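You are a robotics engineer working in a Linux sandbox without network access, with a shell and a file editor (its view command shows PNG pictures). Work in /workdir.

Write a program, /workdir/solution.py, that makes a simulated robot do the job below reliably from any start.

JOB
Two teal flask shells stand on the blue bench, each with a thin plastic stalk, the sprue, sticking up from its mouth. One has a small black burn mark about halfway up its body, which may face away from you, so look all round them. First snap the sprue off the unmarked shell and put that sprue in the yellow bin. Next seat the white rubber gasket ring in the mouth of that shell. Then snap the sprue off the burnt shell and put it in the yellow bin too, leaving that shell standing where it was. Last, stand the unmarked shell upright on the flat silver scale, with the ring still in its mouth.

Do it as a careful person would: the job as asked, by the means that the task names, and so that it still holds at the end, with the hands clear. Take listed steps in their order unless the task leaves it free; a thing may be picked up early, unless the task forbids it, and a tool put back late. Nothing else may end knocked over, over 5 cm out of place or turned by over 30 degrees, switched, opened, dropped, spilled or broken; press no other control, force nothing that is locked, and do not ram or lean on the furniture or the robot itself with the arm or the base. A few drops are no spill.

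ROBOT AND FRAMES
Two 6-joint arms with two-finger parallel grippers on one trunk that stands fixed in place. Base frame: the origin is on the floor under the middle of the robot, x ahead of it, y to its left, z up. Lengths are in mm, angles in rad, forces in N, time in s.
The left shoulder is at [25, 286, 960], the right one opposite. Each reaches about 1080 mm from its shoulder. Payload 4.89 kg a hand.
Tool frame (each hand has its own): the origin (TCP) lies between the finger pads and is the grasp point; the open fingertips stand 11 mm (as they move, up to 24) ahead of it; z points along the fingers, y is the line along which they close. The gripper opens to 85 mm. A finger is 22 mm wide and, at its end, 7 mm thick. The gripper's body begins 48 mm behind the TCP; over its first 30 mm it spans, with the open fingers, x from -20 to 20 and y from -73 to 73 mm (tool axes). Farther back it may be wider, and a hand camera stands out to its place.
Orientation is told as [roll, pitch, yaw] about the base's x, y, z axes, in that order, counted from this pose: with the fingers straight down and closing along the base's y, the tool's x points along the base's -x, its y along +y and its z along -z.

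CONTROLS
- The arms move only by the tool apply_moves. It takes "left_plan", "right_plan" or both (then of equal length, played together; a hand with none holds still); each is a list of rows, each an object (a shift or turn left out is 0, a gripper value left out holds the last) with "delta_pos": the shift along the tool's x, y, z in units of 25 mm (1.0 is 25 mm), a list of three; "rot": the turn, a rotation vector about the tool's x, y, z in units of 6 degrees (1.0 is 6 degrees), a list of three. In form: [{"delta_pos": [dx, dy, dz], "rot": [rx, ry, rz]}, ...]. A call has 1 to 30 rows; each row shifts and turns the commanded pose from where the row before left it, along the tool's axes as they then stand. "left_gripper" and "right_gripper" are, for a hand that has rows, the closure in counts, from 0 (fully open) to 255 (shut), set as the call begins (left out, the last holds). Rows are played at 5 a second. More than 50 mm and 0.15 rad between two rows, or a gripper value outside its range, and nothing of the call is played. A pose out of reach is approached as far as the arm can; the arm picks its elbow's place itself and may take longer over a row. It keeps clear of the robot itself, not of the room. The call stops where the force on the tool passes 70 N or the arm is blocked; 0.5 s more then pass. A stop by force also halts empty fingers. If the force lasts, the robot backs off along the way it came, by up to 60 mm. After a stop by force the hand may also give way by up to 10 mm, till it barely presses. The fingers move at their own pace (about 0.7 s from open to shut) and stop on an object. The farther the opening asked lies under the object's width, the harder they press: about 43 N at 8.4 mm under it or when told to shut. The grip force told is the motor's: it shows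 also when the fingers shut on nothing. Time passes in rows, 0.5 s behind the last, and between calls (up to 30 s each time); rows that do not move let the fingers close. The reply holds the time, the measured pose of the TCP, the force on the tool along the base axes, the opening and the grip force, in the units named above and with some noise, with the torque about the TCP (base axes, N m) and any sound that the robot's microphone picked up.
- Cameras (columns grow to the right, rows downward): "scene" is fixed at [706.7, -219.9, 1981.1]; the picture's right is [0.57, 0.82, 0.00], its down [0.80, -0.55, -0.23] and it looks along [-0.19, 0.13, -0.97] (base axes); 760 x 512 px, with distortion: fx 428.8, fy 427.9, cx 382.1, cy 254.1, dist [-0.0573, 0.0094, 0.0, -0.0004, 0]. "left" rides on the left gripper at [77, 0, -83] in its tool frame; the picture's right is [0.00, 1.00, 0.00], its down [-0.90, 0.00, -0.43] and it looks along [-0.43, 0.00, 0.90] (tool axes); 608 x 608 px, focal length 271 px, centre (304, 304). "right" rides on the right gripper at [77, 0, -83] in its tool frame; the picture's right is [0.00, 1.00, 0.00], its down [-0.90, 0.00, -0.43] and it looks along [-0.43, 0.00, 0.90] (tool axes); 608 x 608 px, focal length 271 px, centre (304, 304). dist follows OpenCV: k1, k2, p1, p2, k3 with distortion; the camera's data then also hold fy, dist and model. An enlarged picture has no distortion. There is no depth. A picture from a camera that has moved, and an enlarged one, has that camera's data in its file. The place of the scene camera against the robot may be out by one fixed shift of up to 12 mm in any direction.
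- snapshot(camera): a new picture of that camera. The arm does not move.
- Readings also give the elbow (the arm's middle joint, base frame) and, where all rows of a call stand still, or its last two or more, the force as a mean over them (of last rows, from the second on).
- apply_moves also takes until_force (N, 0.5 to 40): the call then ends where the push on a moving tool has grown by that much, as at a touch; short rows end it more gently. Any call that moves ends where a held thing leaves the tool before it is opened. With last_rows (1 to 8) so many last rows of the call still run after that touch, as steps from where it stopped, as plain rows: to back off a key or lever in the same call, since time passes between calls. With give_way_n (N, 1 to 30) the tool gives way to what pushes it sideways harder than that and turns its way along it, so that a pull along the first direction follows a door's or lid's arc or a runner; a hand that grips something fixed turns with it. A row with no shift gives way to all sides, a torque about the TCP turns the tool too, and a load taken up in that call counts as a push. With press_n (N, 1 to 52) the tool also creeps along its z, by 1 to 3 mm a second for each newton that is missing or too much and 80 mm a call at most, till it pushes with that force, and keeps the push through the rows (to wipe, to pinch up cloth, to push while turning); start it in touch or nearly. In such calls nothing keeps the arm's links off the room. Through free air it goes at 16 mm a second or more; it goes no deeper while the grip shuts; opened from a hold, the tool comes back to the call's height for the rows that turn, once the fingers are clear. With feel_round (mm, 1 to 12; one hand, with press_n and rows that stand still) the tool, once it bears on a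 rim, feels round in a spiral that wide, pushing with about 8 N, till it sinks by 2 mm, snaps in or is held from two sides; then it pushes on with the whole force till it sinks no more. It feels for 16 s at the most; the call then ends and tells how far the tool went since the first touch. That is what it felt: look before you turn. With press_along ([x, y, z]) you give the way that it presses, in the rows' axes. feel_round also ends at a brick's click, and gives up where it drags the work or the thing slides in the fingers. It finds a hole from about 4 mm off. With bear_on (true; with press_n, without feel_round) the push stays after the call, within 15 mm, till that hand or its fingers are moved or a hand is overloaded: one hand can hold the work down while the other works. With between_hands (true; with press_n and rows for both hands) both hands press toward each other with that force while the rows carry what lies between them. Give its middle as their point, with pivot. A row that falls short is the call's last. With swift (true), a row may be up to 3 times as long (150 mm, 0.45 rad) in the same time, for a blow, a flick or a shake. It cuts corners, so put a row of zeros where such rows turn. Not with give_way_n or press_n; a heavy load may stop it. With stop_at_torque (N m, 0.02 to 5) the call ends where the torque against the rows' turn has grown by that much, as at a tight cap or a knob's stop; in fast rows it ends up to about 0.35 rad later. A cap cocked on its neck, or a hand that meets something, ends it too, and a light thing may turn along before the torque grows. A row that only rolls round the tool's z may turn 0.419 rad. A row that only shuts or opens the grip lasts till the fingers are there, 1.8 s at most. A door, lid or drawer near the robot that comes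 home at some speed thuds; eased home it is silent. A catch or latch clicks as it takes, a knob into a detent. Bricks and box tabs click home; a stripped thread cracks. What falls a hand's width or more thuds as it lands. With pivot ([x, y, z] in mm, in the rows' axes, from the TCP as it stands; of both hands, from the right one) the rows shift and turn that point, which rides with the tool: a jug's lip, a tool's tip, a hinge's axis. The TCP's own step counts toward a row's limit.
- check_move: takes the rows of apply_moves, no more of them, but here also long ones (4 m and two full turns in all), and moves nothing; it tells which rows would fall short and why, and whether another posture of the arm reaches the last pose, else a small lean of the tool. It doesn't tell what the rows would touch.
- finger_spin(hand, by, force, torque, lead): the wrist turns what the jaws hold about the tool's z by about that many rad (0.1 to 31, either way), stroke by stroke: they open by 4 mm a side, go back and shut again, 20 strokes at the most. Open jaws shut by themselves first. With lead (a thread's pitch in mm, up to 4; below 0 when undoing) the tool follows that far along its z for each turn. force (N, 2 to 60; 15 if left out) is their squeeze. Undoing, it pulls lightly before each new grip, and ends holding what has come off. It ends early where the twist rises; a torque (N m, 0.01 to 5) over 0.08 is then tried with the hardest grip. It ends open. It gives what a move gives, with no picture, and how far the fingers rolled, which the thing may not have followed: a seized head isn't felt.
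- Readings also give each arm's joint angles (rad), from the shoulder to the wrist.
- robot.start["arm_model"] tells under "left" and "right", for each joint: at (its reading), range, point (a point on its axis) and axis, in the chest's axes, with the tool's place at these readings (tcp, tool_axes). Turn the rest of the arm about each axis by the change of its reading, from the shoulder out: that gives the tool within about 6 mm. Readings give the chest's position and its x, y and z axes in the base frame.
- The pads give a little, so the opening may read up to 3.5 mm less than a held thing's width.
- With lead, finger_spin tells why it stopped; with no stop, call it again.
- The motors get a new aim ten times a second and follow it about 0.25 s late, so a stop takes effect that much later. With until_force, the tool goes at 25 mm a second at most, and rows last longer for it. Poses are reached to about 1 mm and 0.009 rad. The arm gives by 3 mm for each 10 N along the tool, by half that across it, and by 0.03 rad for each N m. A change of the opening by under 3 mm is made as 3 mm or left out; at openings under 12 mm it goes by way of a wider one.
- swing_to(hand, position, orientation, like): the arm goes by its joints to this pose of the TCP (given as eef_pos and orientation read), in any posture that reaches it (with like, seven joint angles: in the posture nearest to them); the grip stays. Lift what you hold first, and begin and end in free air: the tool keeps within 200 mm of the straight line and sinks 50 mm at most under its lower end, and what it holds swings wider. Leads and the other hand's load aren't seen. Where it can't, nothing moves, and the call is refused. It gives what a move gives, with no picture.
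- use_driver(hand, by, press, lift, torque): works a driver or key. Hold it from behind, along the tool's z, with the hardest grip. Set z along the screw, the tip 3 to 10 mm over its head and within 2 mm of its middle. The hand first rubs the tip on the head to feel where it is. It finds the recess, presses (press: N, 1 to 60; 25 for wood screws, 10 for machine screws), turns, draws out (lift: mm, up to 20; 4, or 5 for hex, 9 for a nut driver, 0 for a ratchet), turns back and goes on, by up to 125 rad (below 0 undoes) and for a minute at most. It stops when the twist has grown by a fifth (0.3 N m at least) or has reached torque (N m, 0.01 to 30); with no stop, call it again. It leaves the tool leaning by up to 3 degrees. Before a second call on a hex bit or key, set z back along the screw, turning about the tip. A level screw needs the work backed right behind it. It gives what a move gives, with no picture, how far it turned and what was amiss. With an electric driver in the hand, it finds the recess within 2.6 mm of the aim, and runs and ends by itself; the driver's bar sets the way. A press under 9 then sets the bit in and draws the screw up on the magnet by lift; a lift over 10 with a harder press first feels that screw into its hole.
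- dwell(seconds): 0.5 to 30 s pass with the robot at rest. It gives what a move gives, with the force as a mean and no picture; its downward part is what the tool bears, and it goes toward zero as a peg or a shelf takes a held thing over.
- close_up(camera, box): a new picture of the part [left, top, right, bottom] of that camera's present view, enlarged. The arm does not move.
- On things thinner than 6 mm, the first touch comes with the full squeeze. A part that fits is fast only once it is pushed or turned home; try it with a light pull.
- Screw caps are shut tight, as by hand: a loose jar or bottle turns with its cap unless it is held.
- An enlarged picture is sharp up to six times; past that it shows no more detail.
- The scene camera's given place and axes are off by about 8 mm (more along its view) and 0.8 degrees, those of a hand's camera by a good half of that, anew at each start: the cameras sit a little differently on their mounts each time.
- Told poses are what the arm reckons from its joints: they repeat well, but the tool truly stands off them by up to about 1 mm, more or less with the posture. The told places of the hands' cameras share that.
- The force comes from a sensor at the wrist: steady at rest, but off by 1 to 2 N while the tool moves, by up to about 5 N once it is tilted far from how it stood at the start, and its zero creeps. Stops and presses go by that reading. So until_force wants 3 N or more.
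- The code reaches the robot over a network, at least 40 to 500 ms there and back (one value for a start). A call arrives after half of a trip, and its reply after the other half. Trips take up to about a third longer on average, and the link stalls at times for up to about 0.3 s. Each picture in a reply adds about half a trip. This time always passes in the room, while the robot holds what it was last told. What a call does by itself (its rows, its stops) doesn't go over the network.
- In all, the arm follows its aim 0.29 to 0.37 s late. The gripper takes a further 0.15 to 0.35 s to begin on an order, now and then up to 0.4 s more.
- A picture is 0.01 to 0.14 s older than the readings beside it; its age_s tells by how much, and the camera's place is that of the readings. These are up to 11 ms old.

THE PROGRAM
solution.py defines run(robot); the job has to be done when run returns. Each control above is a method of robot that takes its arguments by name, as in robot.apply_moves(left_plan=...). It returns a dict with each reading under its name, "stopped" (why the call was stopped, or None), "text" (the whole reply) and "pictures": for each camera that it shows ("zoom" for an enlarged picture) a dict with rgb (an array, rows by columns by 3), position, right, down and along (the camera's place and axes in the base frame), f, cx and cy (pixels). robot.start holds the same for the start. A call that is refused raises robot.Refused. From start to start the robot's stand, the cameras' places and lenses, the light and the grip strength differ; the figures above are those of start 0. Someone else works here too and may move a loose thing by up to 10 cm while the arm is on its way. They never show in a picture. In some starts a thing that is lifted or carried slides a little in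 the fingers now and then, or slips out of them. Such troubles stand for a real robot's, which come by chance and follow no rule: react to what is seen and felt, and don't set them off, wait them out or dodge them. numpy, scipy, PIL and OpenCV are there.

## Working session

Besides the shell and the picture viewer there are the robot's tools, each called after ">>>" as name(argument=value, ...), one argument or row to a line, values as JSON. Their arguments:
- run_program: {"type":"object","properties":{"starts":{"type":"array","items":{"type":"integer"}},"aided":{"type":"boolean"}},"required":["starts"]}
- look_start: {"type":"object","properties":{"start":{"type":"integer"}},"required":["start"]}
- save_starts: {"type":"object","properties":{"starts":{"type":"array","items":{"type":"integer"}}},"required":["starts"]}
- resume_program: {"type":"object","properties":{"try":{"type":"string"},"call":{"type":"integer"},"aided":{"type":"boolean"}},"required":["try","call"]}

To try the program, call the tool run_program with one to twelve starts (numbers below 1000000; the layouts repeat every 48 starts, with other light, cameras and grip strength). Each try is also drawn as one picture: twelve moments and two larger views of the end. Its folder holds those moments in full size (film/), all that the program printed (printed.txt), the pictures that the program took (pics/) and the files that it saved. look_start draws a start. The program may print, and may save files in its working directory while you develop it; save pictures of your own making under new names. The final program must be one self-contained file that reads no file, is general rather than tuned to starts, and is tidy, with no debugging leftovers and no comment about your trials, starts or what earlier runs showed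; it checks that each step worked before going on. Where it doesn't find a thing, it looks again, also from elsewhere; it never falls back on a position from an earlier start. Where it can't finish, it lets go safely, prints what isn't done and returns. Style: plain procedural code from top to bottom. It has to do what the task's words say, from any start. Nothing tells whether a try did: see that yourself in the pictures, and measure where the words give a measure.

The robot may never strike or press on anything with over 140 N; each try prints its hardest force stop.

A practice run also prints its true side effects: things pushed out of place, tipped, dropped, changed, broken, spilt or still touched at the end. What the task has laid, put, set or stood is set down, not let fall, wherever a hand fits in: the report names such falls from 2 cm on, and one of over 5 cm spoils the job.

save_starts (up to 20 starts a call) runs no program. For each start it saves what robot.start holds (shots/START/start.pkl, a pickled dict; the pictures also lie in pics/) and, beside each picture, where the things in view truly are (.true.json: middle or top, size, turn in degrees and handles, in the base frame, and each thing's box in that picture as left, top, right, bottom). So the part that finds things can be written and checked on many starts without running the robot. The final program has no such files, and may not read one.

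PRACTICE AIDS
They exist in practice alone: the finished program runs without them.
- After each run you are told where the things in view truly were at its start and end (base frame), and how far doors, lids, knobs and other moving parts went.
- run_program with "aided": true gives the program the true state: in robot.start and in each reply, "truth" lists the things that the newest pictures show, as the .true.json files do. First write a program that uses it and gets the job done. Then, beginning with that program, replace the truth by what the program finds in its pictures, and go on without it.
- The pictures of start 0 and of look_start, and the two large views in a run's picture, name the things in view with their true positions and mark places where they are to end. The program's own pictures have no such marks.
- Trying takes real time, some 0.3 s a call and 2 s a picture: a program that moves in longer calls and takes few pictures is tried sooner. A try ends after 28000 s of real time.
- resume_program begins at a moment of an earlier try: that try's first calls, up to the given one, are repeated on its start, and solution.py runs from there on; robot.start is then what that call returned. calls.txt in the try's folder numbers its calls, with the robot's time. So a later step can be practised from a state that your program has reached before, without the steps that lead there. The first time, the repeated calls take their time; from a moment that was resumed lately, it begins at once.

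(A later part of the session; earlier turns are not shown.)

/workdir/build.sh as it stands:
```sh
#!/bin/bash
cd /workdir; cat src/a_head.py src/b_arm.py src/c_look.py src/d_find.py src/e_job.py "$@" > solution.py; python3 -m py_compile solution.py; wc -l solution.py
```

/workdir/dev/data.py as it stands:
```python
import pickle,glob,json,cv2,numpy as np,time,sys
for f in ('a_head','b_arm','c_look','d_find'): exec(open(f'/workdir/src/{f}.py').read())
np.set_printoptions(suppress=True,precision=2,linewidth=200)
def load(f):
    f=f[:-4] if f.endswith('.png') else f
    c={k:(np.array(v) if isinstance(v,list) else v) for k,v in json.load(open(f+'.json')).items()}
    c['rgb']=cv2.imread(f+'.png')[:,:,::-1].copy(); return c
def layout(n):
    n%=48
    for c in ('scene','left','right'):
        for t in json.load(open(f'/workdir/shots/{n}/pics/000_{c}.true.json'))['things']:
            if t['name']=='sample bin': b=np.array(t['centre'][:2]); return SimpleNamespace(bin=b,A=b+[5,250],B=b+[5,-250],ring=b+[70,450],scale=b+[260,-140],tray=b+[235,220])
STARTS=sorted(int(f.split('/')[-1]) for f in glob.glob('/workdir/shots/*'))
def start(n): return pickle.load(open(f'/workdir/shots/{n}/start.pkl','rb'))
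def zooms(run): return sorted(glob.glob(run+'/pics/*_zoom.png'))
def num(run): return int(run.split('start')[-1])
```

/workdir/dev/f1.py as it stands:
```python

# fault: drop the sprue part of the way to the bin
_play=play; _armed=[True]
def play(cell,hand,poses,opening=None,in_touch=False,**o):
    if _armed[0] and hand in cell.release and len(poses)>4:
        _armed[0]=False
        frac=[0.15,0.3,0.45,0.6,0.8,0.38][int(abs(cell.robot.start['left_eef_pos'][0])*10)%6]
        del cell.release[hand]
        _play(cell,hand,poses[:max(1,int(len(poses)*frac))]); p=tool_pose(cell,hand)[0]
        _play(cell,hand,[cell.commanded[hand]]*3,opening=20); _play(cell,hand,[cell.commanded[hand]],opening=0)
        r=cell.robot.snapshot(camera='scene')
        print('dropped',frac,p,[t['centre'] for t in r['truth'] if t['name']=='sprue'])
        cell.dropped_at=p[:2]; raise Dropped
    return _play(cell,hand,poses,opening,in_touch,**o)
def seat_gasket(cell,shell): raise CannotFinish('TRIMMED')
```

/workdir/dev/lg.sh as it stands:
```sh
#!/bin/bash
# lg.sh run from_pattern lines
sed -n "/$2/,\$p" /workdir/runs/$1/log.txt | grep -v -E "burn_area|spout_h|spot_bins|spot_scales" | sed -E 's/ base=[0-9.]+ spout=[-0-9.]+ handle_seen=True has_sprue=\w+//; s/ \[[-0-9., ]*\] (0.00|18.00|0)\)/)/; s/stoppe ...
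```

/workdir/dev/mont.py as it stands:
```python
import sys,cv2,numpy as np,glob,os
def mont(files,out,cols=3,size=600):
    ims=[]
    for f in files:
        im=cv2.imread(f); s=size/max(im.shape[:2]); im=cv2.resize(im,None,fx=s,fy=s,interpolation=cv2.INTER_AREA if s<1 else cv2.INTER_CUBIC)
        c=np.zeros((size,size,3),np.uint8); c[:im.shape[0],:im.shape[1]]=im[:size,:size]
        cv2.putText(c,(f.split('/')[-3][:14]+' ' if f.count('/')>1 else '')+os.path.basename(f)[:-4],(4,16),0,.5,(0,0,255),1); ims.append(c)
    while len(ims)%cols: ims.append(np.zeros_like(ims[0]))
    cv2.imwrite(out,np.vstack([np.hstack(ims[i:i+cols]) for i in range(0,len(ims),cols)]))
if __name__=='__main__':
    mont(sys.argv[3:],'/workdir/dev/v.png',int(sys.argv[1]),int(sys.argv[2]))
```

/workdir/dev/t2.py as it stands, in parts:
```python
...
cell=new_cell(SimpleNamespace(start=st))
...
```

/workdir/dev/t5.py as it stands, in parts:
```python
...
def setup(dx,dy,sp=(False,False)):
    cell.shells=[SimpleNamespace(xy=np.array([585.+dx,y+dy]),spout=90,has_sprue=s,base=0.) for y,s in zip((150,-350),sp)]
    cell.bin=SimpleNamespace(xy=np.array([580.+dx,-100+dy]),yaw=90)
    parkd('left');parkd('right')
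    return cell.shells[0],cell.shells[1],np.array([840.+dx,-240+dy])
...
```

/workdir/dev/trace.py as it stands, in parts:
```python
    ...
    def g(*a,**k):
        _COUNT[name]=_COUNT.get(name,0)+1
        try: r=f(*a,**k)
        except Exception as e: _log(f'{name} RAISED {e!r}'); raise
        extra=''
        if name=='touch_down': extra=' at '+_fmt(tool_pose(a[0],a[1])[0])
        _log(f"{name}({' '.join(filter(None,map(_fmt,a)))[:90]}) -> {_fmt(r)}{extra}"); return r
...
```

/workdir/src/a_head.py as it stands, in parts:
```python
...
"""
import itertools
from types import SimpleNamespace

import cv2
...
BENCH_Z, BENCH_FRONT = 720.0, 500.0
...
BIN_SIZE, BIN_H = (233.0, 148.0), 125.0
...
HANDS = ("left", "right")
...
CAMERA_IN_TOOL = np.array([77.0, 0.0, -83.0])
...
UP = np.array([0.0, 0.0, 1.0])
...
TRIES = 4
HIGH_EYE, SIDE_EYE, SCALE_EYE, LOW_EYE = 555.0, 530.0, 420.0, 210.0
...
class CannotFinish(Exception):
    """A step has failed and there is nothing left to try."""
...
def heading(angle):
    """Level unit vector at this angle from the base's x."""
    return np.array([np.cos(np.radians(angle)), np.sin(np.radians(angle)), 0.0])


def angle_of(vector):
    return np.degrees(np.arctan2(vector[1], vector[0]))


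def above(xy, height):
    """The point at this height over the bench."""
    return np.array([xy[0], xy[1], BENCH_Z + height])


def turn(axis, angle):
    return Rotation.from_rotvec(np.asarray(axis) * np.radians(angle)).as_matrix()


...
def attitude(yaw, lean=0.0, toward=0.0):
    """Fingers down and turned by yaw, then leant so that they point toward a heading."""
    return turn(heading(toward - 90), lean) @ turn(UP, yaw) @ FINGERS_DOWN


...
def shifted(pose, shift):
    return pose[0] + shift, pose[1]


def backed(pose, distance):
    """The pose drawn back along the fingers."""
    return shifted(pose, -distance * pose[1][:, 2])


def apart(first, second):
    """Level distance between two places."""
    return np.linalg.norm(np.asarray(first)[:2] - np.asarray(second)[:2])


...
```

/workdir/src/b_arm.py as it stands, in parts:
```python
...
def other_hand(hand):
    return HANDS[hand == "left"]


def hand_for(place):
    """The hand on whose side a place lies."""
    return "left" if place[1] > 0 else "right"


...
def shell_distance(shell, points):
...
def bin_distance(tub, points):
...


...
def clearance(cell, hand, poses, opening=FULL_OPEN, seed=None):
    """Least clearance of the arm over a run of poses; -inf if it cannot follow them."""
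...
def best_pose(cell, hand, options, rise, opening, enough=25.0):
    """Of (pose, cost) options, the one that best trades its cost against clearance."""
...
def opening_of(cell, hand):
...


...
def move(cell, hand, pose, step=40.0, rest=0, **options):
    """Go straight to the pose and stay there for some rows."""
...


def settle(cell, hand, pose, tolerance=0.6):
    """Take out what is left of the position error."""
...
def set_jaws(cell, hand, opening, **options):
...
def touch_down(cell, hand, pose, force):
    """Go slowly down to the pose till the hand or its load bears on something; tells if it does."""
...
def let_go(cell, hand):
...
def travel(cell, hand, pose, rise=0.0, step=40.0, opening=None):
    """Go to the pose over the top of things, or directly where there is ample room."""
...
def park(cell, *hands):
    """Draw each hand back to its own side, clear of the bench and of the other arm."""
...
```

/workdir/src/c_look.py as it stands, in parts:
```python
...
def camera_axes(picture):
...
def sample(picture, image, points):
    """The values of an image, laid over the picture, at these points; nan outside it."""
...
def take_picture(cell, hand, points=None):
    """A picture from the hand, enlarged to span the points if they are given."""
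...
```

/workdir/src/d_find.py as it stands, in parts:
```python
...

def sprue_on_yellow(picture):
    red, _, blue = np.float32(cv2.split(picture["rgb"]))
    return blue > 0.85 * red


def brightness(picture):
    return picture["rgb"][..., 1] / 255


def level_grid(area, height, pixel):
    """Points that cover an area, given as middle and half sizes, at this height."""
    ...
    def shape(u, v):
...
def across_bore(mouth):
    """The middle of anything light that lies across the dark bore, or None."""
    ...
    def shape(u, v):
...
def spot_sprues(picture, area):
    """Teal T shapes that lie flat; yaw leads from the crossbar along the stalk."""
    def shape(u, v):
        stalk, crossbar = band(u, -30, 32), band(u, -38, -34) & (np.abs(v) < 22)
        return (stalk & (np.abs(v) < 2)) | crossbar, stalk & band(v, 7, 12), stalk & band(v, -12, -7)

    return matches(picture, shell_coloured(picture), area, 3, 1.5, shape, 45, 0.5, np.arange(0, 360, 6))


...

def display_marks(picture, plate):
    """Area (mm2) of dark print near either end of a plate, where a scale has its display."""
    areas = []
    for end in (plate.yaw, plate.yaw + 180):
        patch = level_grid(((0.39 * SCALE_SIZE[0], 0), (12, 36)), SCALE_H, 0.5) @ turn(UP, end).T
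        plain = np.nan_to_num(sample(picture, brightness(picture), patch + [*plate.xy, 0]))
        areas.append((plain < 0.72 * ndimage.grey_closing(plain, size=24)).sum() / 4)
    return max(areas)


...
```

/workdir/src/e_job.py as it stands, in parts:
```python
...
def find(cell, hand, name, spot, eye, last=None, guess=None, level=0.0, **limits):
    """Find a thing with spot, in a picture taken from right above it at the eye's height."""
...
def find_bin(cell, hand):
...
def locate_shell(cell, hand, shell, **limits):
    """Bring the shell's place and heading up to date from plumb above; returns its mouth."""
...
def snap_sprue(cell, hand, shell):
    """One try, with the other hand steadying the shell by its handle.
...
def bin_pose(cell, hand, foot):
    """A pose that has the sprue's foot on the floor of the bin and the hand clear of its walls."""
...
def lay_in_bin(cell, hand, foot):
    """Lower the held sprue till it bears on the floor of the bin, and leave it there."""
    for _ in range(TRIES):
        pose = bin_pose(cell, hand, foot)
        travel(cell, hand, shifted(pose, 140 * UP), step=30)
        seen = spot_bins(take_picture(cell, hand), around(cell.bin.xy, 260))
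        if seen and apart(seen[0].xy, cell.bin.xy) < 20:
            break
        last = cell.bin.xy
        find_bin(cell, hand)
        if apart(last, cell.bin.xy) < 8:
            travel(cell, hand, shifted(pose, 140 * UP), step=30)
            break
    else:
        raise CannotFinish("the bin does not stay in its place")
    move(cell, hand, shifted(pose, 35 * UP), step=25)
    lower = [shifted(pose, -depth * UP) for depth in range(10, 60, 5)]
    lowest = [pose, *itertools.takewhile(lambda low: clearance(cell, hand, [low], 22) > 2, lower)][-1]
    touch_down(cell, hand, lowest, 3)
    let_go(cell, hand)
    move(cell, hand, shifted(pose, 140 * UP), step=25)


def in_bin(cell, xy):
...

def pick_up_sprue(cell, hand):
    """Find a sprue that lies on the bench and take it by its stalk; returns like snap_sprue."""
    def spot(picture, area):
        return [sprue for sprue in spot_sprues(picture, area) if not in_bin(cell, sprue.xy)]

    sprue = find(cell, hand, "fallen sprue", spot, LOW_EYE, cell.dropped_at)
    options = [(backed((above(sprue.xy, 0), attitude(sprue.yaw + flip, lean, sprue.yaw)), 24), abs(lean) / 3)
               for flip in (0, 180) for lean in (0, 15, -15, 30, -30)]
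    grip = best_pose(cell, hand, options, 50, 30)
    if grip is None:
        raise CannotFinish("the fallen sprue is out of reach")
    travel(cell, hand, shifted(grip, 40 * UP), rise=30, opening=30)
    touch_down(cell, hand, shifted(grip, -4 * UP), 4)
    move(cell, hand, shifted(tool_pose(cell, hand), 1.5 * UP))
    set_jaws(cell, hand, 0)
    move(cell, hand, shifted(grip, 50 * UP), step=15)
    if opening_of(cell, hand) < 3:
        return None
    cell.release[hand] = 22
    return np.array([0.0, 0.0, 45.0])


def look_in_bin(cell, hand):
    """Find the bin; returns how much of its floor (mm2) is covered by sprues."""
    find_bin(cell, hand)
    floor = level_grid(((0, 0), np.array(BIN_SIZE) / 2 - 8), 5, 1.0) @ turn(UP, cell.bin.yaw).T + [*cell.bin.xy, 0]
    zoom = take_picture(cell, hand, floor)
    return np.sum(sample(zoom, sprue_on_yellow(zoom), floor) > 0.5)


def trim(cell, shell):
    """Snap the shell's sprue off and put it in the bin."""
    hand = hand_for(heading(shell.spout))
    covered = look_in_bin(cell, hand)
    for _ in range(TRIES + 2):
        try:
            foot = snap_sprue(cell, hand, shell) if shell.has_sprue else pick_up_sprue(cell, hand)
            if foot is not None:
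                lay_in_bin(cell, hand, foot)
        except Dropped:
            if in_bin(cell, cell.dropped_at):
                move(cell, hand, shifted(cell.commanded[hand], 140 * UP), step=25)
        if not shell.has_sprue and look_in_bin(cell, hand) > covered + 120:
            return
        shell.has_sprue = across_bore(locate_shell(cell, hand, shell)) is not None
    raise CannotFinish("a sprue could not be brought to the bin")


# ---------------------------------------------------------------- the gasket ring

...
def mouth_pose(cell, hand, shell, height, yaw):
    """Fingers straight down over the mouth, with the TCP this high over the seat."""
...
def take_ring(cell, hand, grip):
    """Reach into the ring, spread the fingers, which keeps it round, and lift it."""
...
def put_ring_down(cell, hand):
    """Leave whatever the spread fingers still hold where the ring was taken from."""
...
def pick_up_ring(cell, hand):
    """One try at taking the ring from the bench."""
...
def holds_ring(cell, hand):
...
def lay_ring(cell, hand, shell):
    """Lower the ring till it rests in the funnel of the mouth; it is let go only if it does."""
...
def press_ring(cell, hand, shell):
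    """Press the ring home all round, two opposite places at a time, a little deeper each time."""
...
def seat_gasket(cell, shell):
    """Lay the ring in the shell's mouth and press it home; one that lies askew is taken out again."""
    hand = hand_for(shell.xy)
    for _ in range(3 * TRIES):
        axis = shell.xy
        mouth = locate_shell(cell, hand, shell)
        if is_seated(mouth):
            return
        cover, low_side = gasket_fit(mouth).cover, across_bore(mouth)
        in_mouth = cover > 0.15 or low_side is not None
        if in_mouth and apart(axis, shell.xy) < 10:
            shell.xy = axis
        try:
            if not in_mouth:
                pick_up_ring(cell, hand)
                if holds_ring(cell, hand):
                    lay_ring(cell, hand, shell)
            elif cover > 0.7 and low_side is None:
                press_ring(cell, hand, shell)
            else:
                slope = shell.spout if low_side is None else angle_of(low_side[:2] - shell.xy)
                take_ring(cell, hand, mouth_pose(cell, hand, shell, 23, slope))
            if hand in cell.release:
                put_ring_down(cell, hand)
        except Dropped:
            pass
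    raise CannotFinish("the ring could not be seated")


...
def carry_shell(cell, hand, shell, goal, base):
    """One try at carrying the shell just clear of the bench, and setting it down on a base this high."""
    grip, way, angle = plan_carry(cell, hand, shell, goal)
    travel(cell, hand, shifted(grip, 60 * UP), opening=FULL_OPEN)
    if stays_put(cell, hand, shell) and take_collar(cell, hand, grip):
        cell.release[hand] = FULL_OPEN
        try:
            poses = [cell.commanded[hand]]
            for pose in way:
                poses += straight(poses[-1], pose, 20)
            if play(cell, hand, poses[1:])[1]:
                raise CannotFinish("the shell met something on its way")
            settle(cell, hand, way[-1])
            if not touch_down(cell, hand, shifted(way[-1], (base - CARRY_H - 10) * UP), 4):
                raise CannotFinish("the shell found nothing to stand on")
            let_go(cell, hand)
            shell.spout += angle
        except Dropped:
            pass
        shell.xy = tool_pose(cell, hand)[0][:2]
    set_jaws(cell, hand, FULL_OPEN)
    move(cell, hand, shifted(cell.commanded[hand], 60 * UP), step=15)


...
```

View /workdir/dev/v.png

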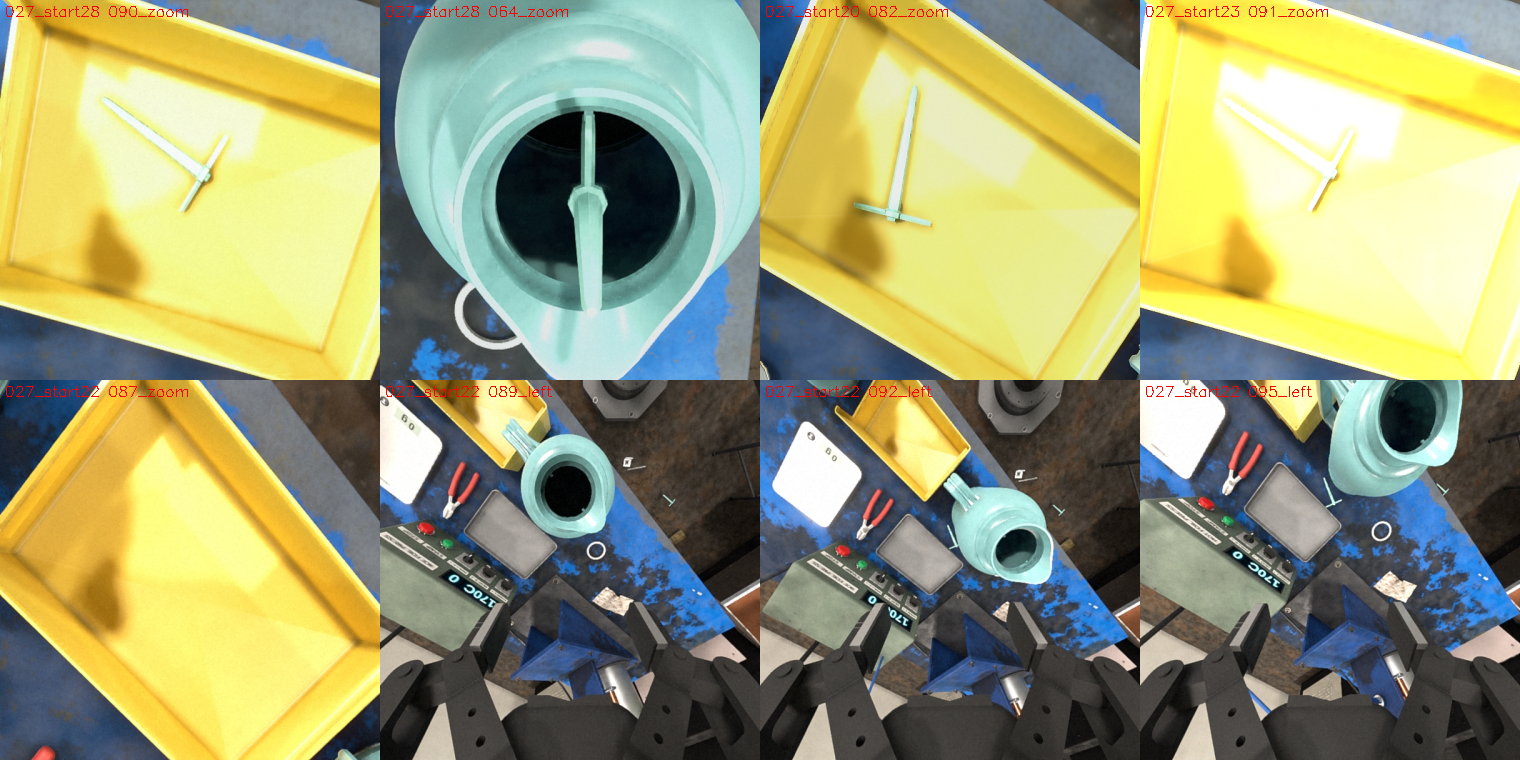

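```bash
cd /workdir; python3 - <<'E'
p='src/d_find.py'; s=open(p).read()
a=s.index('def sprue_on_yellow'); b=s.index('def brightness')
s=s[:a]+s[b:]
s=s.replace('''def display_marks''','''def bin_floor(tub):
    return level_grid(((0, 0), np.array(BIN_SIZE) / 2 - 14), 8, 1.0) @ turn(UP, tub.yaw).T + [*tub.xy, 0]


def litter_area(picture, tub):
    """Area (mm2) of thin things on the bin's floor; wide patches of glare and dirt do not count."""
    floor = np.uint8(np.nan_to_num(sample(picture, picture["rgb"][..., 2], bin_floor(tub))))
    labels, _ = ndimage.label(cv2.absdiff(floor, cv2.medianBlur(floor, 17)) > 20, np.ones((3, 3)))
    areas = np.bincount(labels.ravel())[1:]
    return areas[areas > 60].sum()


def display_marks''')
s=s.replace("shape, 45, 0.5, np.arange(0, 360, 6))","shape, 45, 0.6, np.arange(0, 360, 6))")
open(p,'w').write(s)
p='src/e_job.py'; s=open(p).read()
a=s.index('def look_in_bin'); b=s.index('def trim')
s=s[:a]+'''def look_in_bin(cell, hand):
    """Find the bin; returns how much of its floor (mm2) is covered by sprues."""
    find_bin(cell, hand)
    return litter_area(take_picture(cell, hand, bin_floor(cell.bin)), cell.bin)


'''+s[b:]
a=s.index('def pick_up_sprue'); b=s.index('def look_in_bin')
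s=s[:a]+'''def pick_up_sprue(cell, hand):
    """Find a sprue that lies on the bench and take it by its stalk; returns like snap_sprue."""
    def spot(picture, area):
        return [sprue for sprue in spot_sprues(picture, area)
                if not in_bin(cell, sprue.xy) and not behind_shell(cell, picture, sprue.xy)]

    sprue, options = find(cell, hand, "fallen sprue", spot, LOW_EYE, cell.dropped_at), []
    for flip, lean, toward in itertools.product((0, 180), (0, 15, 30), range(0, 360, 30)):
        rotation = attitude(sprue.yaw + flip, lean, sprue.yaw + toward)
        options.append((backed((above(sprue.xy, 0), rotation), 24), lean / 5 + 40 * abs(rotation[2, 1])))
    grip = best_pose(cell, hand, options, 50, 22, enough=15)
    if grip is None:
        raise CannotFinish("the fallen sprue is out of reach")
    travel(cell, hand, shifted(grip, 30 * UP), rise=30, opening=22)
    touch_down(cell, hand, shifted(grip, -4 * UP), 4)
    set_jaws(cell, hand, 0, in_touch=True)
    move(cell, hand, shifted(grip, 50 * UP), step=15)
    if opening_of(cell, hand) < 3:
        return None
    cell.release[hand] = 22
    return np.array([0.0, 0.0, 45.0])


'''+s[b:]
s=s.replace('''def pick_up_sprue''','''def behind_shell(cell, picture, xy):
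    """Whether a shell hides this place on the bench from the camera."""
    sight = np.linspace(picture["position"], above(xy, 0), 100)
    return any(shell_distance(shell, sight).min() < 0 for shell in cell.shells)


def pick_up_sprue''')
open(p,'w').write(s)
E
cat > dev/v8.py <<'E'
exec(open('/workdir/dev/data.py').read())
for run in sys.argv[1:]:
    L=layout(num(run)); out=[]
    for f in zooms(run):
        c=load(f); H,W=c['rgb'].shape[:2]; r=camera_axes(c)@[(W/2-c['cx'])/c['f'],(H/2-c['cy'])/c['f'],1]; P=c['position']+r*(BENCH_Z-c['position'][2])/r[2]
        if apart(P,L.bin)<40 and apart(c['position'],L.bin)<60: out.append((f[-12:-9],int(litter_area(c,SimpleNamespace(xy=L.bin,yaw=90)))))
    print(run,out)
E
python3 dev/v8.py runs/027_*; sed -i 's/frac=\[.*/frac=[0.15,0.3,0.22,0.26,0.18,0.3][int(abs(cell.robot.start["left_eef_pos"][0])*10)%6]/' dev/f1.py; ./build.sh dev/f1.py dev/trace.py
```

```text
runs/027_start20 [('051', 0), ('082', 1280)]
runs/027_start21 [('051', 0), ('084', 739)]
runs/027_start22 [('053', 0), ('087', 0)]
runs/027_start23 [('051', 62), ('091', 1673)]
runs/027_start28 [('054', 0), ('090', 1474)]
1351 solution.py
```

>>> run_program(
  starts=[22,24,25],
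  aided=true,
)

```text
start 22: the program ran to its end; ended at 153 s after 79 calls; force stops 0; side effects: none; picture: runs/028_start22/film.png
truly, at the start (base frame, mm): untrimmed flask shell middle [635.0, 176.0, 903.0], turned -90.0 degrees; sprue middle [635.0, 200.0, 1102.0], turned -90.0 degrees; sample bin middle [630.0, -50.0, 782.0], turned 0.0 degrees; gasket ring middle [700.0, 400.0, 723.0]; shell top [635.0, 200.0, 1067.0], turned -90.0 degrees; flask shell with a black burn mark middle [635.0, -324.0, 903.0], turned -90.0 degrees; sprue middle [635.0, -300.0, 1102.0], turned -90.0 degrees; bench scale middle [890.0, -190.0, 729.0], turned -90.0 degrees
truly, at the end (base frame, mm): untrimmed flask shell middle [635.0, 175.0, 903.0], turned -90.0 degrees; sprue middle [752.0, 66.0, 723.0], turned 22.0 degrees; sample bin middle [630.0, -50.0, 782.0], turned 0.0 degrees; gasket ring middle [700.0, 400.0, 723.0]; shell top [634.0, 199.0, 1067.0], turned -90.0 degrees; flask shell with a black burn mark middle [635.0, -324.0, 903.0], turned -90.0 degrees; sprue middle [635.0, -300.0, 1102.0], turned -90.0 degrees; bench scale middle [890.0, -190.0, 729.0], turned -90.0 degrees
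truly, parts that move: power switch of the foil press turns from 0 (shut) to 90 (open) degrees: 90 at the start, 90 to 90 on the way, 90 at the end; air valve of the foil press turns from 90 (shut) to 0 (open) degrees: 0 at the start, 0 to 0 on the way, 0 at the end; bench scale tare button slides from 0 (shut) to 2 (open) mm: -0 at the start, -0 to -0 on the way, -0 at the end; stamp button of the foil press slides from 0 (shut) to 6 (open) mm: -0 at the start, -0 to -0 on the way, -0 at the end; dwell switch of the foil press turns from 0 (shut) to 90 (open) degrees: 0 at the start, 0 to 0 on the way, 0 at the end; stop button of the foil press slides from 0 (shut) to 6 (open) mm: -0 at the start, -0 to -0 on the way, -0 at the end; heat switch of the foil press turns from 0 (shut) to 90 (open) degrees: 90 at the start, 90 to 90 on the way, 90 at the end
c 65 ['heard: thud, thud']
dropped 0.3 [ 648.5   89.5 1239.9] [[752.0, 66.0, 723.0], [635.0, -300.0, 1102.0]]
Stopped because the fallen sprue is out of reach: the unmarked shell's sprue is not in the bin; the ring is not seated; the burnt shell's sprue is not in the bin; the unmarked shell is not on the scale.
t 152.8 {'snap_sprue': 1, 'pick_up_sprue': 1, 'pick_up_ring': 0, 'take_ring': 0, 'press_ring': 0, 'carry_shell': 0, 'find_bin': 2, 'find': 8}

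start 24: the program ran to its end; ended at 418 s after 174 calls; force stops 0; side effects: none; picture: runs/028_start24/film.png
truly, at the start (base frame, mm): untrimmed flask shell middle [635.0, 126.0, 903.0], turned -90.0 degrees; sprue middle [635.0, 150.0, 1102.0], turned -90.0 degrees; sample bin middle [630.0, -100.0, 782.0], turned 0.0 degrees; gasket ring middle [700.0, 350.0, 723.0]; shell top [635.0, 150.0, 1067.0], turned -90.0 degrees; flask shell with a black burn mark middle [635.0, -374.0, 903.0], turned -90.0 degrees; sprue middle [635.0, -350.0, 1102.0], turned -90.0 degrees; bench scale middle [890.0, -240.0, 729.0], turned -90.0 degrees
truly, at the end (base frame, mm): untrimmed flask shell middle [634.0, 126.0, 903.0], turned -91.0 degrees; sprue middle [855.0, 173.0, 727.0], turned 108.0 degrees; sample bin middle [630.0, -100.0, 782.0], turned 0.0 degrees; gasket ring middle [700.0, 350.0, 723.0]; shell top [634.0, 150.0, 1067.0], turned -91.0 degrees; flask shell with a black burn mark middle [635.0, -374.0, 903.0], turned -90.0 degrees; sprue middle [635.0, -350.0, 1102.0], turned -90.0 degrees; bench scale middle [890.0, -240.0, 729.0], turned -90.0 degrees
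truly, parts that move: power switch of the foil press turns from 0 (shut) to 90 (open) degrees: 90 at the start, 90 to 90 on the way, 90 at the end; air valve of the foil press turns from 90 (shut) to 0 (open) degrees: 0 at the start, 0 to 0 on the way, 0 at the end; bench scale tare button slides from 0 (shut) to 2 (open) mm: -0 at the start, -0 to -0 on the way, -0 at the end; stamp button of the foil press slides from 0 (shut) to 6 (open) mm: -0 at the start, -0 to -0 on the way, -0 at the end; dwell switch of the foil press turns from 0 (shut) to 90 (open) degrees: 0 at the start, 0 to 0 on the way, 0 at the end; stop button of the foil press slides from 0 (shut) to 6 (open) mm: -0 at the start, -0 to -0 on the way, -0 at the end; heat switch of the foil press turns from 0 (shut) to 90 (open) degrees: 90 at the start, 90 to 90 on the way, 90 at the end
c 63 ['heard: thud, thud']
dropped 0.26 [ 642.7   52.5 1233.3] [[838.0, 220.0, 727.0], [635.0, -350.0, 1102.0]]
Stopped because a sprue could not be brought to the bin: the unmarked shell's sprue is not in the bin; the ring is not seated; the burnt shell's sprue is not in the bin; the unmarked shell is not on the scale.
t 417.6 {'snap_sprue': 1, 'pick_up_sprue': 5, 'pick_up_ring': 0, 'take_ring': 0, 'press_ring': 0, 'carry_shell': 0, 'find_bin': 7, 'find': 22}

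start 25: the program ran to its end; ended at 187 s after 87 calls; force stops 0; side effects: none; picture: runs/028_start25/film.png
truly, at the start (base frame, mm): untrimmed flask shell middle [585.0, 126.0, 903.0], turned -90.0 degrees; sprue middle [585.0, 150.0, 1102.0], turned -90.0 degrees; sample bin middle [580.0, -100.0, 782.0], turned 0.0 degrees; gasket ring middle [650.0, 350.0, 723.0]; shell top [585.0, 150.0, 1067.0], turned -90.0 degrees; flask shell with a black burn mark middle [585.0, -374.0, 903.0], turned -90.0 degrees; sprue middle [585.0, -350.0, 1102.0], turned -90.0 degrees; bench scale middle [840.0, -240.0, 729.0], turned -90.0 degrees
truly, at the end (base frame, mm): untrimmed flask shell middle [584.0, 125.0, 903.0], turned -91.0 degrees; sprue middle [667.0, 49.0, 723.0], turned 95.0 degrees; sample bin middle [580.0, -100.0, 782.0], turned 0.0 degrees; gasket ring middle [650.0, 350.0, 723.0]; shell top [584.0, 149.0, 1067.0], turned -91.0 degrees; flask shell with a black burn mark middle [585.0, -374.0, 903.0], turned -90.0 degrees; sprue middle [585.0, -350.0, 1102.0], turned -90.0 degrees; bench scale middle [840.0, -240.0, 729.0], turned -90.0 degrees
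truly, parts that move: power switch of the foil press turns from 0 (shut) to 90 (open) degrees: 90 at the start, 90 to 90 on the way, 90 at the end; air valve of the foil press turns from 90 (shut) to 0 (open) degrees: 0 at the start, 0 to 0 on the way, 0 at the end; bench scale tare button slides from 0 (shut) to 2 (open) mm: -0 at the start, -0 to -0 on the way, -0 at the end; stamp button of the foil press slides from 0 (shut) to 6 (open) mm: -0 at the start, -0 to -0 on the way, -0 at the end; dwell switch of the foil press turns from 0 (shut) to 90 (open) degrees: 0 at the start, 0 to 0 on the way, 0 at the end; stop button of the foil press slides from 0 (shut) to 6 (open) mm: -0 at the start, -0 to -0 on the way, -0 at the end; heat switch of the foil press turns from 0 (shut) to 90 (open) degrees: 90 at the start, 90 to 90 on the way, 90 at the end
c 59 ['heard: thud']
dropped 0.22 [ 597.2   76.9 1240.4] [[668.0, 49.0, 723.0], [585.0, -350.0, 1102.0]]
Stopped because the hand cannot reach into the bin: the unmarked shell's sprue is not in the bin; the ring is not seated; the burnt shell's sprue is not in the bin; the unmarked shell is not on the scale.
t 187.1 {'snap_sprue': 1, 'pick_up_sprue': 1, 'pick_up_ring': 0, 'take_ring': 0, 'press_ring': 0, 'carry_shell': 0, 'find_bin': 2, 'find': 8}
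```

```bash
cd /workdir; for n in 22 24 25; do dev/lg.sh 028_start$n "snap_sprue" 60 190| grep -E "spot_spr|fallen|touch_down|pick_up" | head -6; done; python3 - <<'E'
import glob,json,numpy as np,subprocess
fs=sorted(glob.glob('runs/028_start22/pics/*_left.png'))[-1:]+[f for f in sorted(glob.glob('runs/028_start24/pics/*_left.png')) if json.load(open(f[:-3]+'json'))['position'][2]<1000][:2]
subprocess.run(['python3','dev/mont.py','3','500']+fs)
E
```

```text
 140.4 c75 spot_sprues(pic ([648.5, 89.5],(335.25,335.25))) -> ({xy=[754.2, 61.8] yaw=294 score=0.97},{xy=[793.2, -200.8] yaw=270 score=0.70})
 144.6 c77 spot_sprues(pic ([754.2, 61.8],(335.25,335.25))) -> ({xy=[756.5, 64.0] yaw=294 score=0.97})
 144.6 c77 find(left fallen sprue 210.00 [648.5, 89.5]) -> {xy=[756.5, 64.0] yaw=294 score=0.97}
 144.6 c77 pick_up_sprue RAISED CannotFinish('the fallen sprue is out of reach')
 144.6 c77 trim RAISED CannotFinish('the fallen sprue is out of reach')
 143.7 c73 spot_sprues(pic ([642.7, 52.5],(335.25,335.25))) -> ({xy=[840.0, 218.2] yaw=18 score=0.97})
 150.7 c75 spot_sprues(pic ([840.0, 218.2],(335.25,335.25))) -> ({xy=[836.2, 219.0] yaw=18 score=1.00})
 150.7 c75 find(left fallen sprue 210.00 [642.7, 52.5]) -> {xy=[836.2, 219.0] yaw=18 score=1.00}
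 171.3 c81 touch_down(left ([842.1, 220.9, 739.2],M) 4) -> True at [842.1, 221.1, 761.6]
 174.1 c83 pick_up_sprue(left) -> None
 185.3 c91 spot_sprues(pic ([642.7, 52.5],(335.25,335.25))) -> ({xy=[789.0, -248.2] yaw=270 score=0.71})
 133.6 c69 spot_sprues(pic ([597.2, 76.9],(335.25,335.25))) -> ({xy=[665.4, 49.2] yaw=186 score=0.97})
 137.0 c71 spot_sprues(pic ([665.4, 49.2],(335.25,335.25))) -> ({xy=[666.2, 48.4] yaw=186 score=0.99})
 137.0 c71 find(left fallen sprue 210.00 [597.2, 76.9]) -> {xy=[666.2, 48.4] yaw=186 score=0.99}
 162.9 c78 touch_down(left ([678.1, 49.7, 736.8],M) 4) -> True at [678.8, 49.2, 746.0]
 166.4 c80 pick_up_sprue(left) -> [0.0, 0.0, 45.0]
 175.0 c84 touch_down(left ([678.0, 50.1, 744.0],M) 4) -> True at [677.7, 50.0, 746.0]
```

View /workdir/dev/v.png

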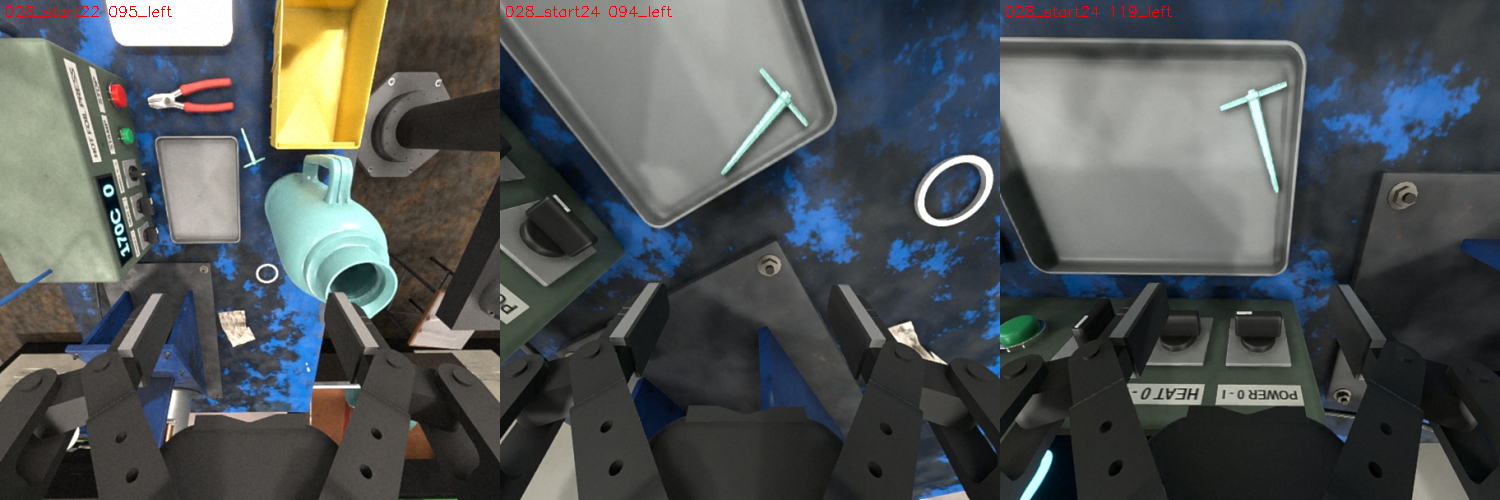

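```bash
cd /workdir; cat > dev/t8.py <<'E'
exec(open('/workdir/dev/t5.py').read().split("if __name__")[0])
for dx,dy in ((0,0),(50,100)):
  for hand in HANDS:
    A,B,goal=setup(dx,dy,(False,True)); out=[]
    for d in (35,45,55,62,70):
        try:
            pose=bin_pose(cell,hand,np.array([0,0,d])); lower=[shifted(pose,-k*UP) for k in range(5,60,5)]
            low=[pose,*itertools.takewhile(lambda l: clearance(cell,hand,[l],22)>2,lower)][-1]
            out.append((d,int(clearance(cell,hand,[pose],15)),int(low[0][2]-720)))
        except CannotFinish: out.append(None)
    print(dx,dy,hand,out)
A,B,goal=setup(0,0,(False,True))
for hand in HANDS:
  for d in (24,34,44):
    res=[]
    for along,across,yaw,lean,toward in itertools.product((-50,-25,0,25,50),(-25,0,25),range(0,360,15),(0,12,24),range(0,360,45)):
        if lean==0 and toward: continue
        R=attitude(yaw,lean,toward); p=above(cell.bin.xy+[across,along],4)-R@[0,0,d]
        knuckle=45; g=np.array([[0,0,-75,28],[0,knuckle,-62,22],[0,-knuckle,-62,22],[*CAMERA_IN_TOOL,24],[55,0,-105,24],[0,0,-105,42]],float)
        res.append(((bin_distance(cell.bin,g[:,:3]@R.T+p)-g[:,3]).min(),along,across,yaw,lean,toward,(p,R)))
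    res.sort(key=lambda r:-r[0]); res=sorted([(clearance(cell,hand,[r[-1]],15),)+r[1:6] for r in res[:300]],reverse=True)
    print(hand,d,[tuple(int(v) for v in r) for r in res[:5]])
E
python3 dev/t8.py
```

```text
0 0 left [None, None, (55, 4, 54), (62, 11, 51), (70, 17, 53)]
0 0 right [None, None, (55, 4, 54), (62, 11, 51), (70, 17, 53)]
50 100 left [None, None, (55, 4, 54), (62, 7, 56), (70, 15, 53)]
50 100 right [None, None, (55, 4, 54), (62, 11, 51), (70, 17, 53)]
left 24 [(4, -25, -25, 300, 24, 135), (4, -25, 25, 240, 24, 45), (3, 0, 0, 240, 24, 90), (3, 0, 0, 300, 24, 90), (2, -25, 25, 285, 24, 45)]
left 34 [(5, 0, 0, 240, 24, 90), (5, 0, 0, 300, 24, 90), (2, 0, -25, 300, 24, 135), (2, 0, -25, 315, 24, 135), (2, -25, -25, 315, 24, 135)]
left 44 [(6, 0, -25, 315, 24, 135), (6, 25, -25, 315, 24, 135), (5, 25, -25, 330, 24, 135), (5, 0, -25, 330, 24, 135), (5, 0, 0, 300, 24, 90)]
right 24 [(7, -50, 25, 240, 24, 315), (7, -25, 25, 240, 24, 315), (7, -25, -25, 300, 24, 225), (5, -25, 25, 120, 24, 315), (5, 0, 25, 120, 24, 315)]
right 34 [(6, -25, 25, 135, 24, 315), (6, 0, 25, 135, 24, 315), (6, -50, 25, 135, 24, 315), (6, -25, -25, 45, 24, 225), (6, 0, -25, 45, 24, 225)]
right 44 [(6, 0, -25, 45, 24, 225), (6, -25, -25, 45, 24, 225), (6, 0, 25, 135, 24, 315), (6, -50, 25, 135, 24, 315), (6, -25, 25, 135, 24, 315)]
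```

```bash
cd /workdir; python3 - <<'E'
p='src/e_job.py'; s=open(p).read()
s=s.replace('''    move(cell, hand, shifted(pose, 35 * UP), step=25)
    lower = [shifted(pose, -depth * UP) for depth in range(10, 60, 5)]
    lowest = [pose, *itertools.takewhile(lambda low: clearance(cell, hand, [low], 22) > 2, lower)][-1]
    touch_down(cell, hand, lowest, 3)
    let_go(cell, hand)
''','''    lower = [shifted(pose, -depth * UP) for depth in range(5, 60, 5)]
    lowest = [pose, *itertools.takewhile(lambda low: clearance(cell, hand, [low], 22) > 2, lower)][-1]
    with suppress(Dropped):
        move(cell, hand, shifted(pose, 35 * UP), step=25)
        touch_down(cell, hand, lowest, 3)
        let_go(cell, hand)
''')
a=s.index('def pick_up_sprue'); b=s.index('def look_in_bin')
s=s[:a]+'''def fallen_stalk_pose(cell, sprue):
    """A hand that can pinch the stalk of a sprue that lies on the bench, and its pose."""
    options = []
    for flip, lean, toward in itertools.product((0, 180), (0, 15, 30), range(0, 360, 30)):
        rotation = attitude(sprue.yaw + flip, lean, sprue.yaw + toward)
        options.append((backed((above(sprue.xy, 0), rotation), 24), lean / 5 + 40 * abs(rotation[2, 1])))
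    for hand in HANDS:
        park(cell, other_hand(hand))
        pose = best_pose(cell, hand, options, 50, 22, enough=15)
        if pose is not None:
            return hand, pose
    raise CannotFinish("the fallen sprue is out of reach")


def recover_sprue(cell):
    """One try at bringing a sprue that has fallen on the bench to the bin."""
    def spot(picture, area):
        return [sprue for sprue in spot_sprues(picture, area)
                if not in_bin(cell, sprue.xy) and not behind_shell(cell, picture, sprue.xy)]

    sprue = find(cell, hand_for(cell.dropped_at), "fallen sprue", spot, LOW_EYE, cell.dropped_at)
    hand, grip = fallen_stalk_pose(cell, sprue)
    cell.dropped_at = sprue.xy
    travel(cell, hand, shifted(grip, 30 * UP), rise=30, opening=16)
    settle(cell, hand, shifted(grip, 30 * UP))
    touch_down(cell, hand, shifted(grip, -4 * UP), 4)
    set_jaws(cell, hand, 0, in_touch=True)
    move(cell, hand, shifted(grip, 50 * UP), step=15)
    if opening_of(cell, hand) > 3:
        cell.release[hand] = 22
        lay_in_bin(cell, hand, np.array([0.0, 0.0, 62.0]))


'''+s[b:]
a=s.index('def trim'); b=s.index('# ---------------------------------------------------------------- the gasket ring')
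s=s[:a]+'''def trim(cell, shell):
    """Snap the shell's sprue off and put it in the bin."""
    hand, cell.dropped_at = hand_for(heading(shell.spout)), shell.xy
    covered = look_in_bin(cell, hand)
    for _ in range(TRIES + 2):
        with suppress(Dropped):
            if not shell.has_sprue:
                recover_sprue(cell)
            elif (foot := snap_sprue(cell, hand, shell)) is not None:
                lay_in_bin(cell, hand, foot)
        if not shell.has_sprue and look_in_bin(cell, hand) > covered + 120:
            return
        shell.has_sprue = across_bore(locate_shell(cell, hand, shell)) is not None
    raise CannotFinish("a sprue could not be brought to the bin")


'''+s[b:]
s=s.replace('''        try:
            if not in_mouth:
                pick_up_ring(cell, hand)
                if holds_ring(cell, hand):
                    lay_ring(cell, hand, shell)
            elif cover > 0.7 and low_side is None:
                press_ring(cell, hand, shell)
            else:
                slope = shell.spout if low_side is None else angle_of(low_side[:2] - shell.xy)
                take_ring(cell, hand, mouth_pose(cell, hand, shell, 23, slope))
            if hand in cell.release:
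                put_ring_down(cell, hand)
        except Dropped:
            pass
''','''        with suppress(Dropped):
            if not in_mouth:
                pick_up_ring(cell, hand)
                if holds_ring(cell, hand):
                    lay_ring(cell, hand, shell)
            elif cover > 0.7 and low_side is None:
                press_ring(cell, hand, shell)
            else:
                slope = shell.spout if low_side is None else angle_of(low_side[:2] - shell.xy)
                take_ring(cell, hand, mouth_pose(cell, hand, shell, 23, slope))
            if hand in cell.release:
                put_ring_down(cell, hand)
''')
s=s.replace('''        try:
            poses = [cell.commanded[hand]]''','''        with suppress(Dropped):
            poses = [cell.commanded[hand]]''').replace('''            shell.spout += angle
        except Dropped:
            pass
''','''            shell.spout += angle
''')
open(p,'w').write(s)
p='src/a_head.py'; s=open(p).read()
s=s.replace("import itertools\n","import itertools\nfrom contextlib import suppress\n")
open(p,'w').write(s)
E
sed -i 's/pick_up_sprue/recover_sprue/g' dev/trace.py; ./build.sh dev/f1.py dev/trace.py; python3 --version
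```

```text
1357 solution.py
Python 3.13.15
```

>>> run_program(
  starts=[22,25],
  aided=true,
)

```text
start 22: the program ran to its end; ended at 270 s after 138 calls; force stops 0; side effects: sprue was let fall 3 cm into its place; picture: runs/029_start22/film.png
truly, at the start (base frame, mm): untrimmed flask shell middle [635.0, 176.0, 903.0], turned -90.0 degrees; sprue middle [635.0, 200.0, 1102.0], turned -90.0 degrees; sample bin middle [630.0, -50.0, 782.0], turned 0.0 degrees; gasket ring middle [700.0, 400.0, 723.0]; shell top [635.0, 200.0, 1067.0], turned -90.0 degrees; flask shell with a black burn mark middle [635.0, -324.0, 903.0], turned -90.0 degrees; sprue middle [635.0, -300.0, 1102.0], turned -90.0 degrees; bench scale middle [890.0, -190.0, 729.0], turned -90.0 degrees
truly, at the end (base frame, mm): untrimmed flask shell middle [634.0, 179.0, 903.0], turned -87.0 degrees; sprue middle [609.0, -18.0, 727.0], turned -100.0 degrees; sample bin middle [631.0, -52.0, 782.0], turned 0.0 degrees; gasket ring middle [700.0, 400.0, 723.0]; shell top [633.0, 203.0, 1067.0], turned -87.0 degrees; flask shell with a black burn mark middle [635.0, -324.0, 903.0], turned -90.0 degrees; sprue middle [635.0, -300.0, 1102.0], turned -90.0 degrees; bench scale middle [890.0, -190.0, 729.0], turned -90.0 degrees
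truly, parts that move: power switch of the foil press turns from 0 (shut) to 90 (open) degrees: 90 at the start, 90 to 90 on the way, 90 at the end; air valve of the foil press turns from 90 (shut) to 0 (open) degrees: 0 at the start, 0 to 0 on the way, 0 at the end; bench scale tare button slides from 0 (shut) to 2 (open) mm: -0 at the start, -0 to -0 on the way, -0 at the end; stamp button of the foil press slides from 0 (shut) to 6 (open) mm: -0 at the start, -0 to -0 on the way, -0 at the end; dwell switch of the foil press turns from 0 (shut) to 90 (open) degrees: 0 at the start, 0 to 0 on the way, 0 at the end; stop button of the foil press slides from 0 (shut) to 6 (open) mm: -0 at the start, -0 to -0 on the way, -0 at the end; heat switch of the foil press turns from 0 (shut) to 90 (open) degrees: 90 at the start, 90 to 90 on the way, 90 at the end
c 65 ['heard: thud, thud']
dropped 0.3 [ 649.1   89.5 1239.6] [[733.0, 144.0, 723.0], [635.0, -300.0, 1102.0]]
c 85 ['stopped in row 3 (left hand): the held thing left the tool; the commanded pose is now the measured one']
c 103 ['stopped in row 3 (left hand): the held thing left the tool; the commanded pose is now the measured one']
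Stopped because TRIMMED: the ring is not seated; the burnt shell's sprue is not in the bin; the unmarked shell is not on the scale.
t 269.7 {'snap_sprue': 1, 'recover_sprue': 3, 'pick_up_ring': 0, 'take_ring': 0, 'press_ring': 0, 'carry_shell': 0, 'find_bin': 5, 'find': 15}

start 25: the program ran to its end; ended at 232 s after 100 calls; force stops 0; side effects: shell/sprue was dropped, not set down; sprue was let fall 48 cm into its place; picture: runs/029_start25/film.png
truly, at the start (base frame, mm): untrimmed flask shell middle [585.0, 126.0, 903.0], turned -90.0 degrees; sprue middle [585.0, 150.0, 1102.0], turned -90.0 degrees; sample bin middle [580.0, -100.0, 782.0], turned 0.0 degrees; gasket ring middle [650.0, 350.0, 723.0]; shell top [585.0, 150.0, 1067.0], turned -90.0 degrees; flask shell with a black burn mark middle [585.0, -374.0, 903.0], turned -90.0 degrees; sprue middle [585.0, -350.0, 1102.0], turned -90.0 degrees; bench scale middle [840.0, -240.0, 729.0], turned -90.0 degrees
truly, at the end (base frame, mm): untrimmed flask shell middle [585.0, 126.0, 903.0], turned -90.0 degrees; sprue middle [711.0, -232.0, 723.0], turned 162.0 degrees; sample bin middle [580.0, -100.0, 782.0], turned 0.0 degrees; gasket ring middle [650.0, 350.0, 723.0]; shell top [585.0, 150.0, 1067.0], turned -90.0 degrees; flask shell with a black burn mark middle [585.0, -374.0, 903.0], turned -90.0 degrees; sprue middle [585.0, -350.0, 1102.0], turned -90.0 degrees; bench scale middle [840.0, -240.0, 729.0], turned -90.0 degrees
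truly, parts that move: power switch of the foil press turns from 0 (shut) to 90 (open) degrees: 90 at the start, 90 to 90 on the way, 90 at the end; air valve of the foil press turns from 90 (shut) to 0 (open) degrees: 0 at the start, 0 to 0 on the way, 0 at the end; bench scale tare button slides from 0 (shut) to 2 (open) mm: -0 at the start, -0 to -0 on the way, -0 at the end; stamp button of the foil press slides from 0 (shut) to 6 (open) mm: -0 at the start, -0 to -0 on the way, -0 at the end; dwell switch of the foil press turns from 0 (shut) to 90 (open) degrees: 0 at the start, 0 to 0 on the way, 0 at the end; stop button of the foil press slides from 0 (shut) to 6 (open) mm: -0 at the start, -0 to -0 on the way, -0 at the end; heat switch of the foil press turns from 0 (shut) to 90 (open) degrees: 90 at the start, 90 to 90 on the way, 90 at the end
c 59 ['heard: thud, thud']
dropped 0.22 [ 597.1   77.2 1240.3] [[655.0, 56.0, 723.0], [585.0, -350.0, 1102.0]]
c 83 ['heard: thud, thud', 'stopped in row 24 (right hand): the held thing left the tool; the commanded pose is now the measured one']
Stopped because the fallen sprue is out of reach: the unmarked shell's sprue is not in the bin; the ring is not seated; the burnt shell's sprue is not in the bin; the unmarked shell is not on the scale.
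t 231.9 {'snap_sprue': 1, 'recover_sprue': 2, 'pick_up_ring': 0, 'take_ring': 0, 'press_ring': 0, 'carry_shell': 0, 'find_bin': 3, 'find': 11}
```

```bash
cd /workdir; for n in 22 25; do dev/lg.sh 029_start$n "snap_sprue" 90 150| grep -E "fallen|touch_down|recover|bin_pose" | head -8; done; ./build.sh dev/trace.py
```

```text
 128.4 c63 bin_pose(left [0.0, 0.0, 83.0]) -> ([622.8, -47.9, 801.0],M)
 145.0 c77 find(left fallen sprue 210.00 [649.1, 89.5]) -> {xy=[734.6, 140.5] yaw=42 score=1.00}
 159.3 c83 touch_down(left ([746.3, 143.0, 736.8],M) 4) -> True at [745.9, 143.0, 748.5]
 162.0 c85 recover_sprue() -> None
 171.5 c93 find(left fallen sprue 210.00 [734.6, 140.5]) -> {xy=[735.4, 139.8] yaw=42 score=0.98}
 192.1 c100 touch_down(left ([747.1, 142.2, 736.8],M) 4) -> True at [746.8, 142.1, 748.6]
 195.0 c102 bin_pose(left [0.0, 0.0, 62.0]) -> ([632.4, -41.9, 781.5],M)
 196.8 c103 recover_sprue RAISED Dropped()
 121.9 c57 bin_pose(left [0.0, 0.0, 83.0]) -> ([569.3, -95.6, 801.0],M)
 137.9 c71 find(left fallen sprue 210.00 [597.1, 77.2]) -> {xy=[652.6, 54.7] yaw=162 score=0.94}
 164.7 c80 touch_down(right ([664.3, 57.2, 736.8],M) 4) -> True at [664.5, 57.5, 749.2]
 167.6 c82 bin_pose(right [0.0, 0.0, 62.0]) -> ([576.6, -108.8, 781.5],M)
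 173.5 c83 recover_sprue RAISED Dropped()
 223.2 c99 find(right fallen sprue 210.00 [577.4, -110.7]) -> {xy=[711.8, -231.8] yaw=72 score=0.97}
 231.9 c100 recover_sprue RAISED CannotFinish('the fallen sprue is out of reach')
 231.9 c100 trim RAISED CannotFinish('the fallen sprue is out of reach')
1342 solution.py
```

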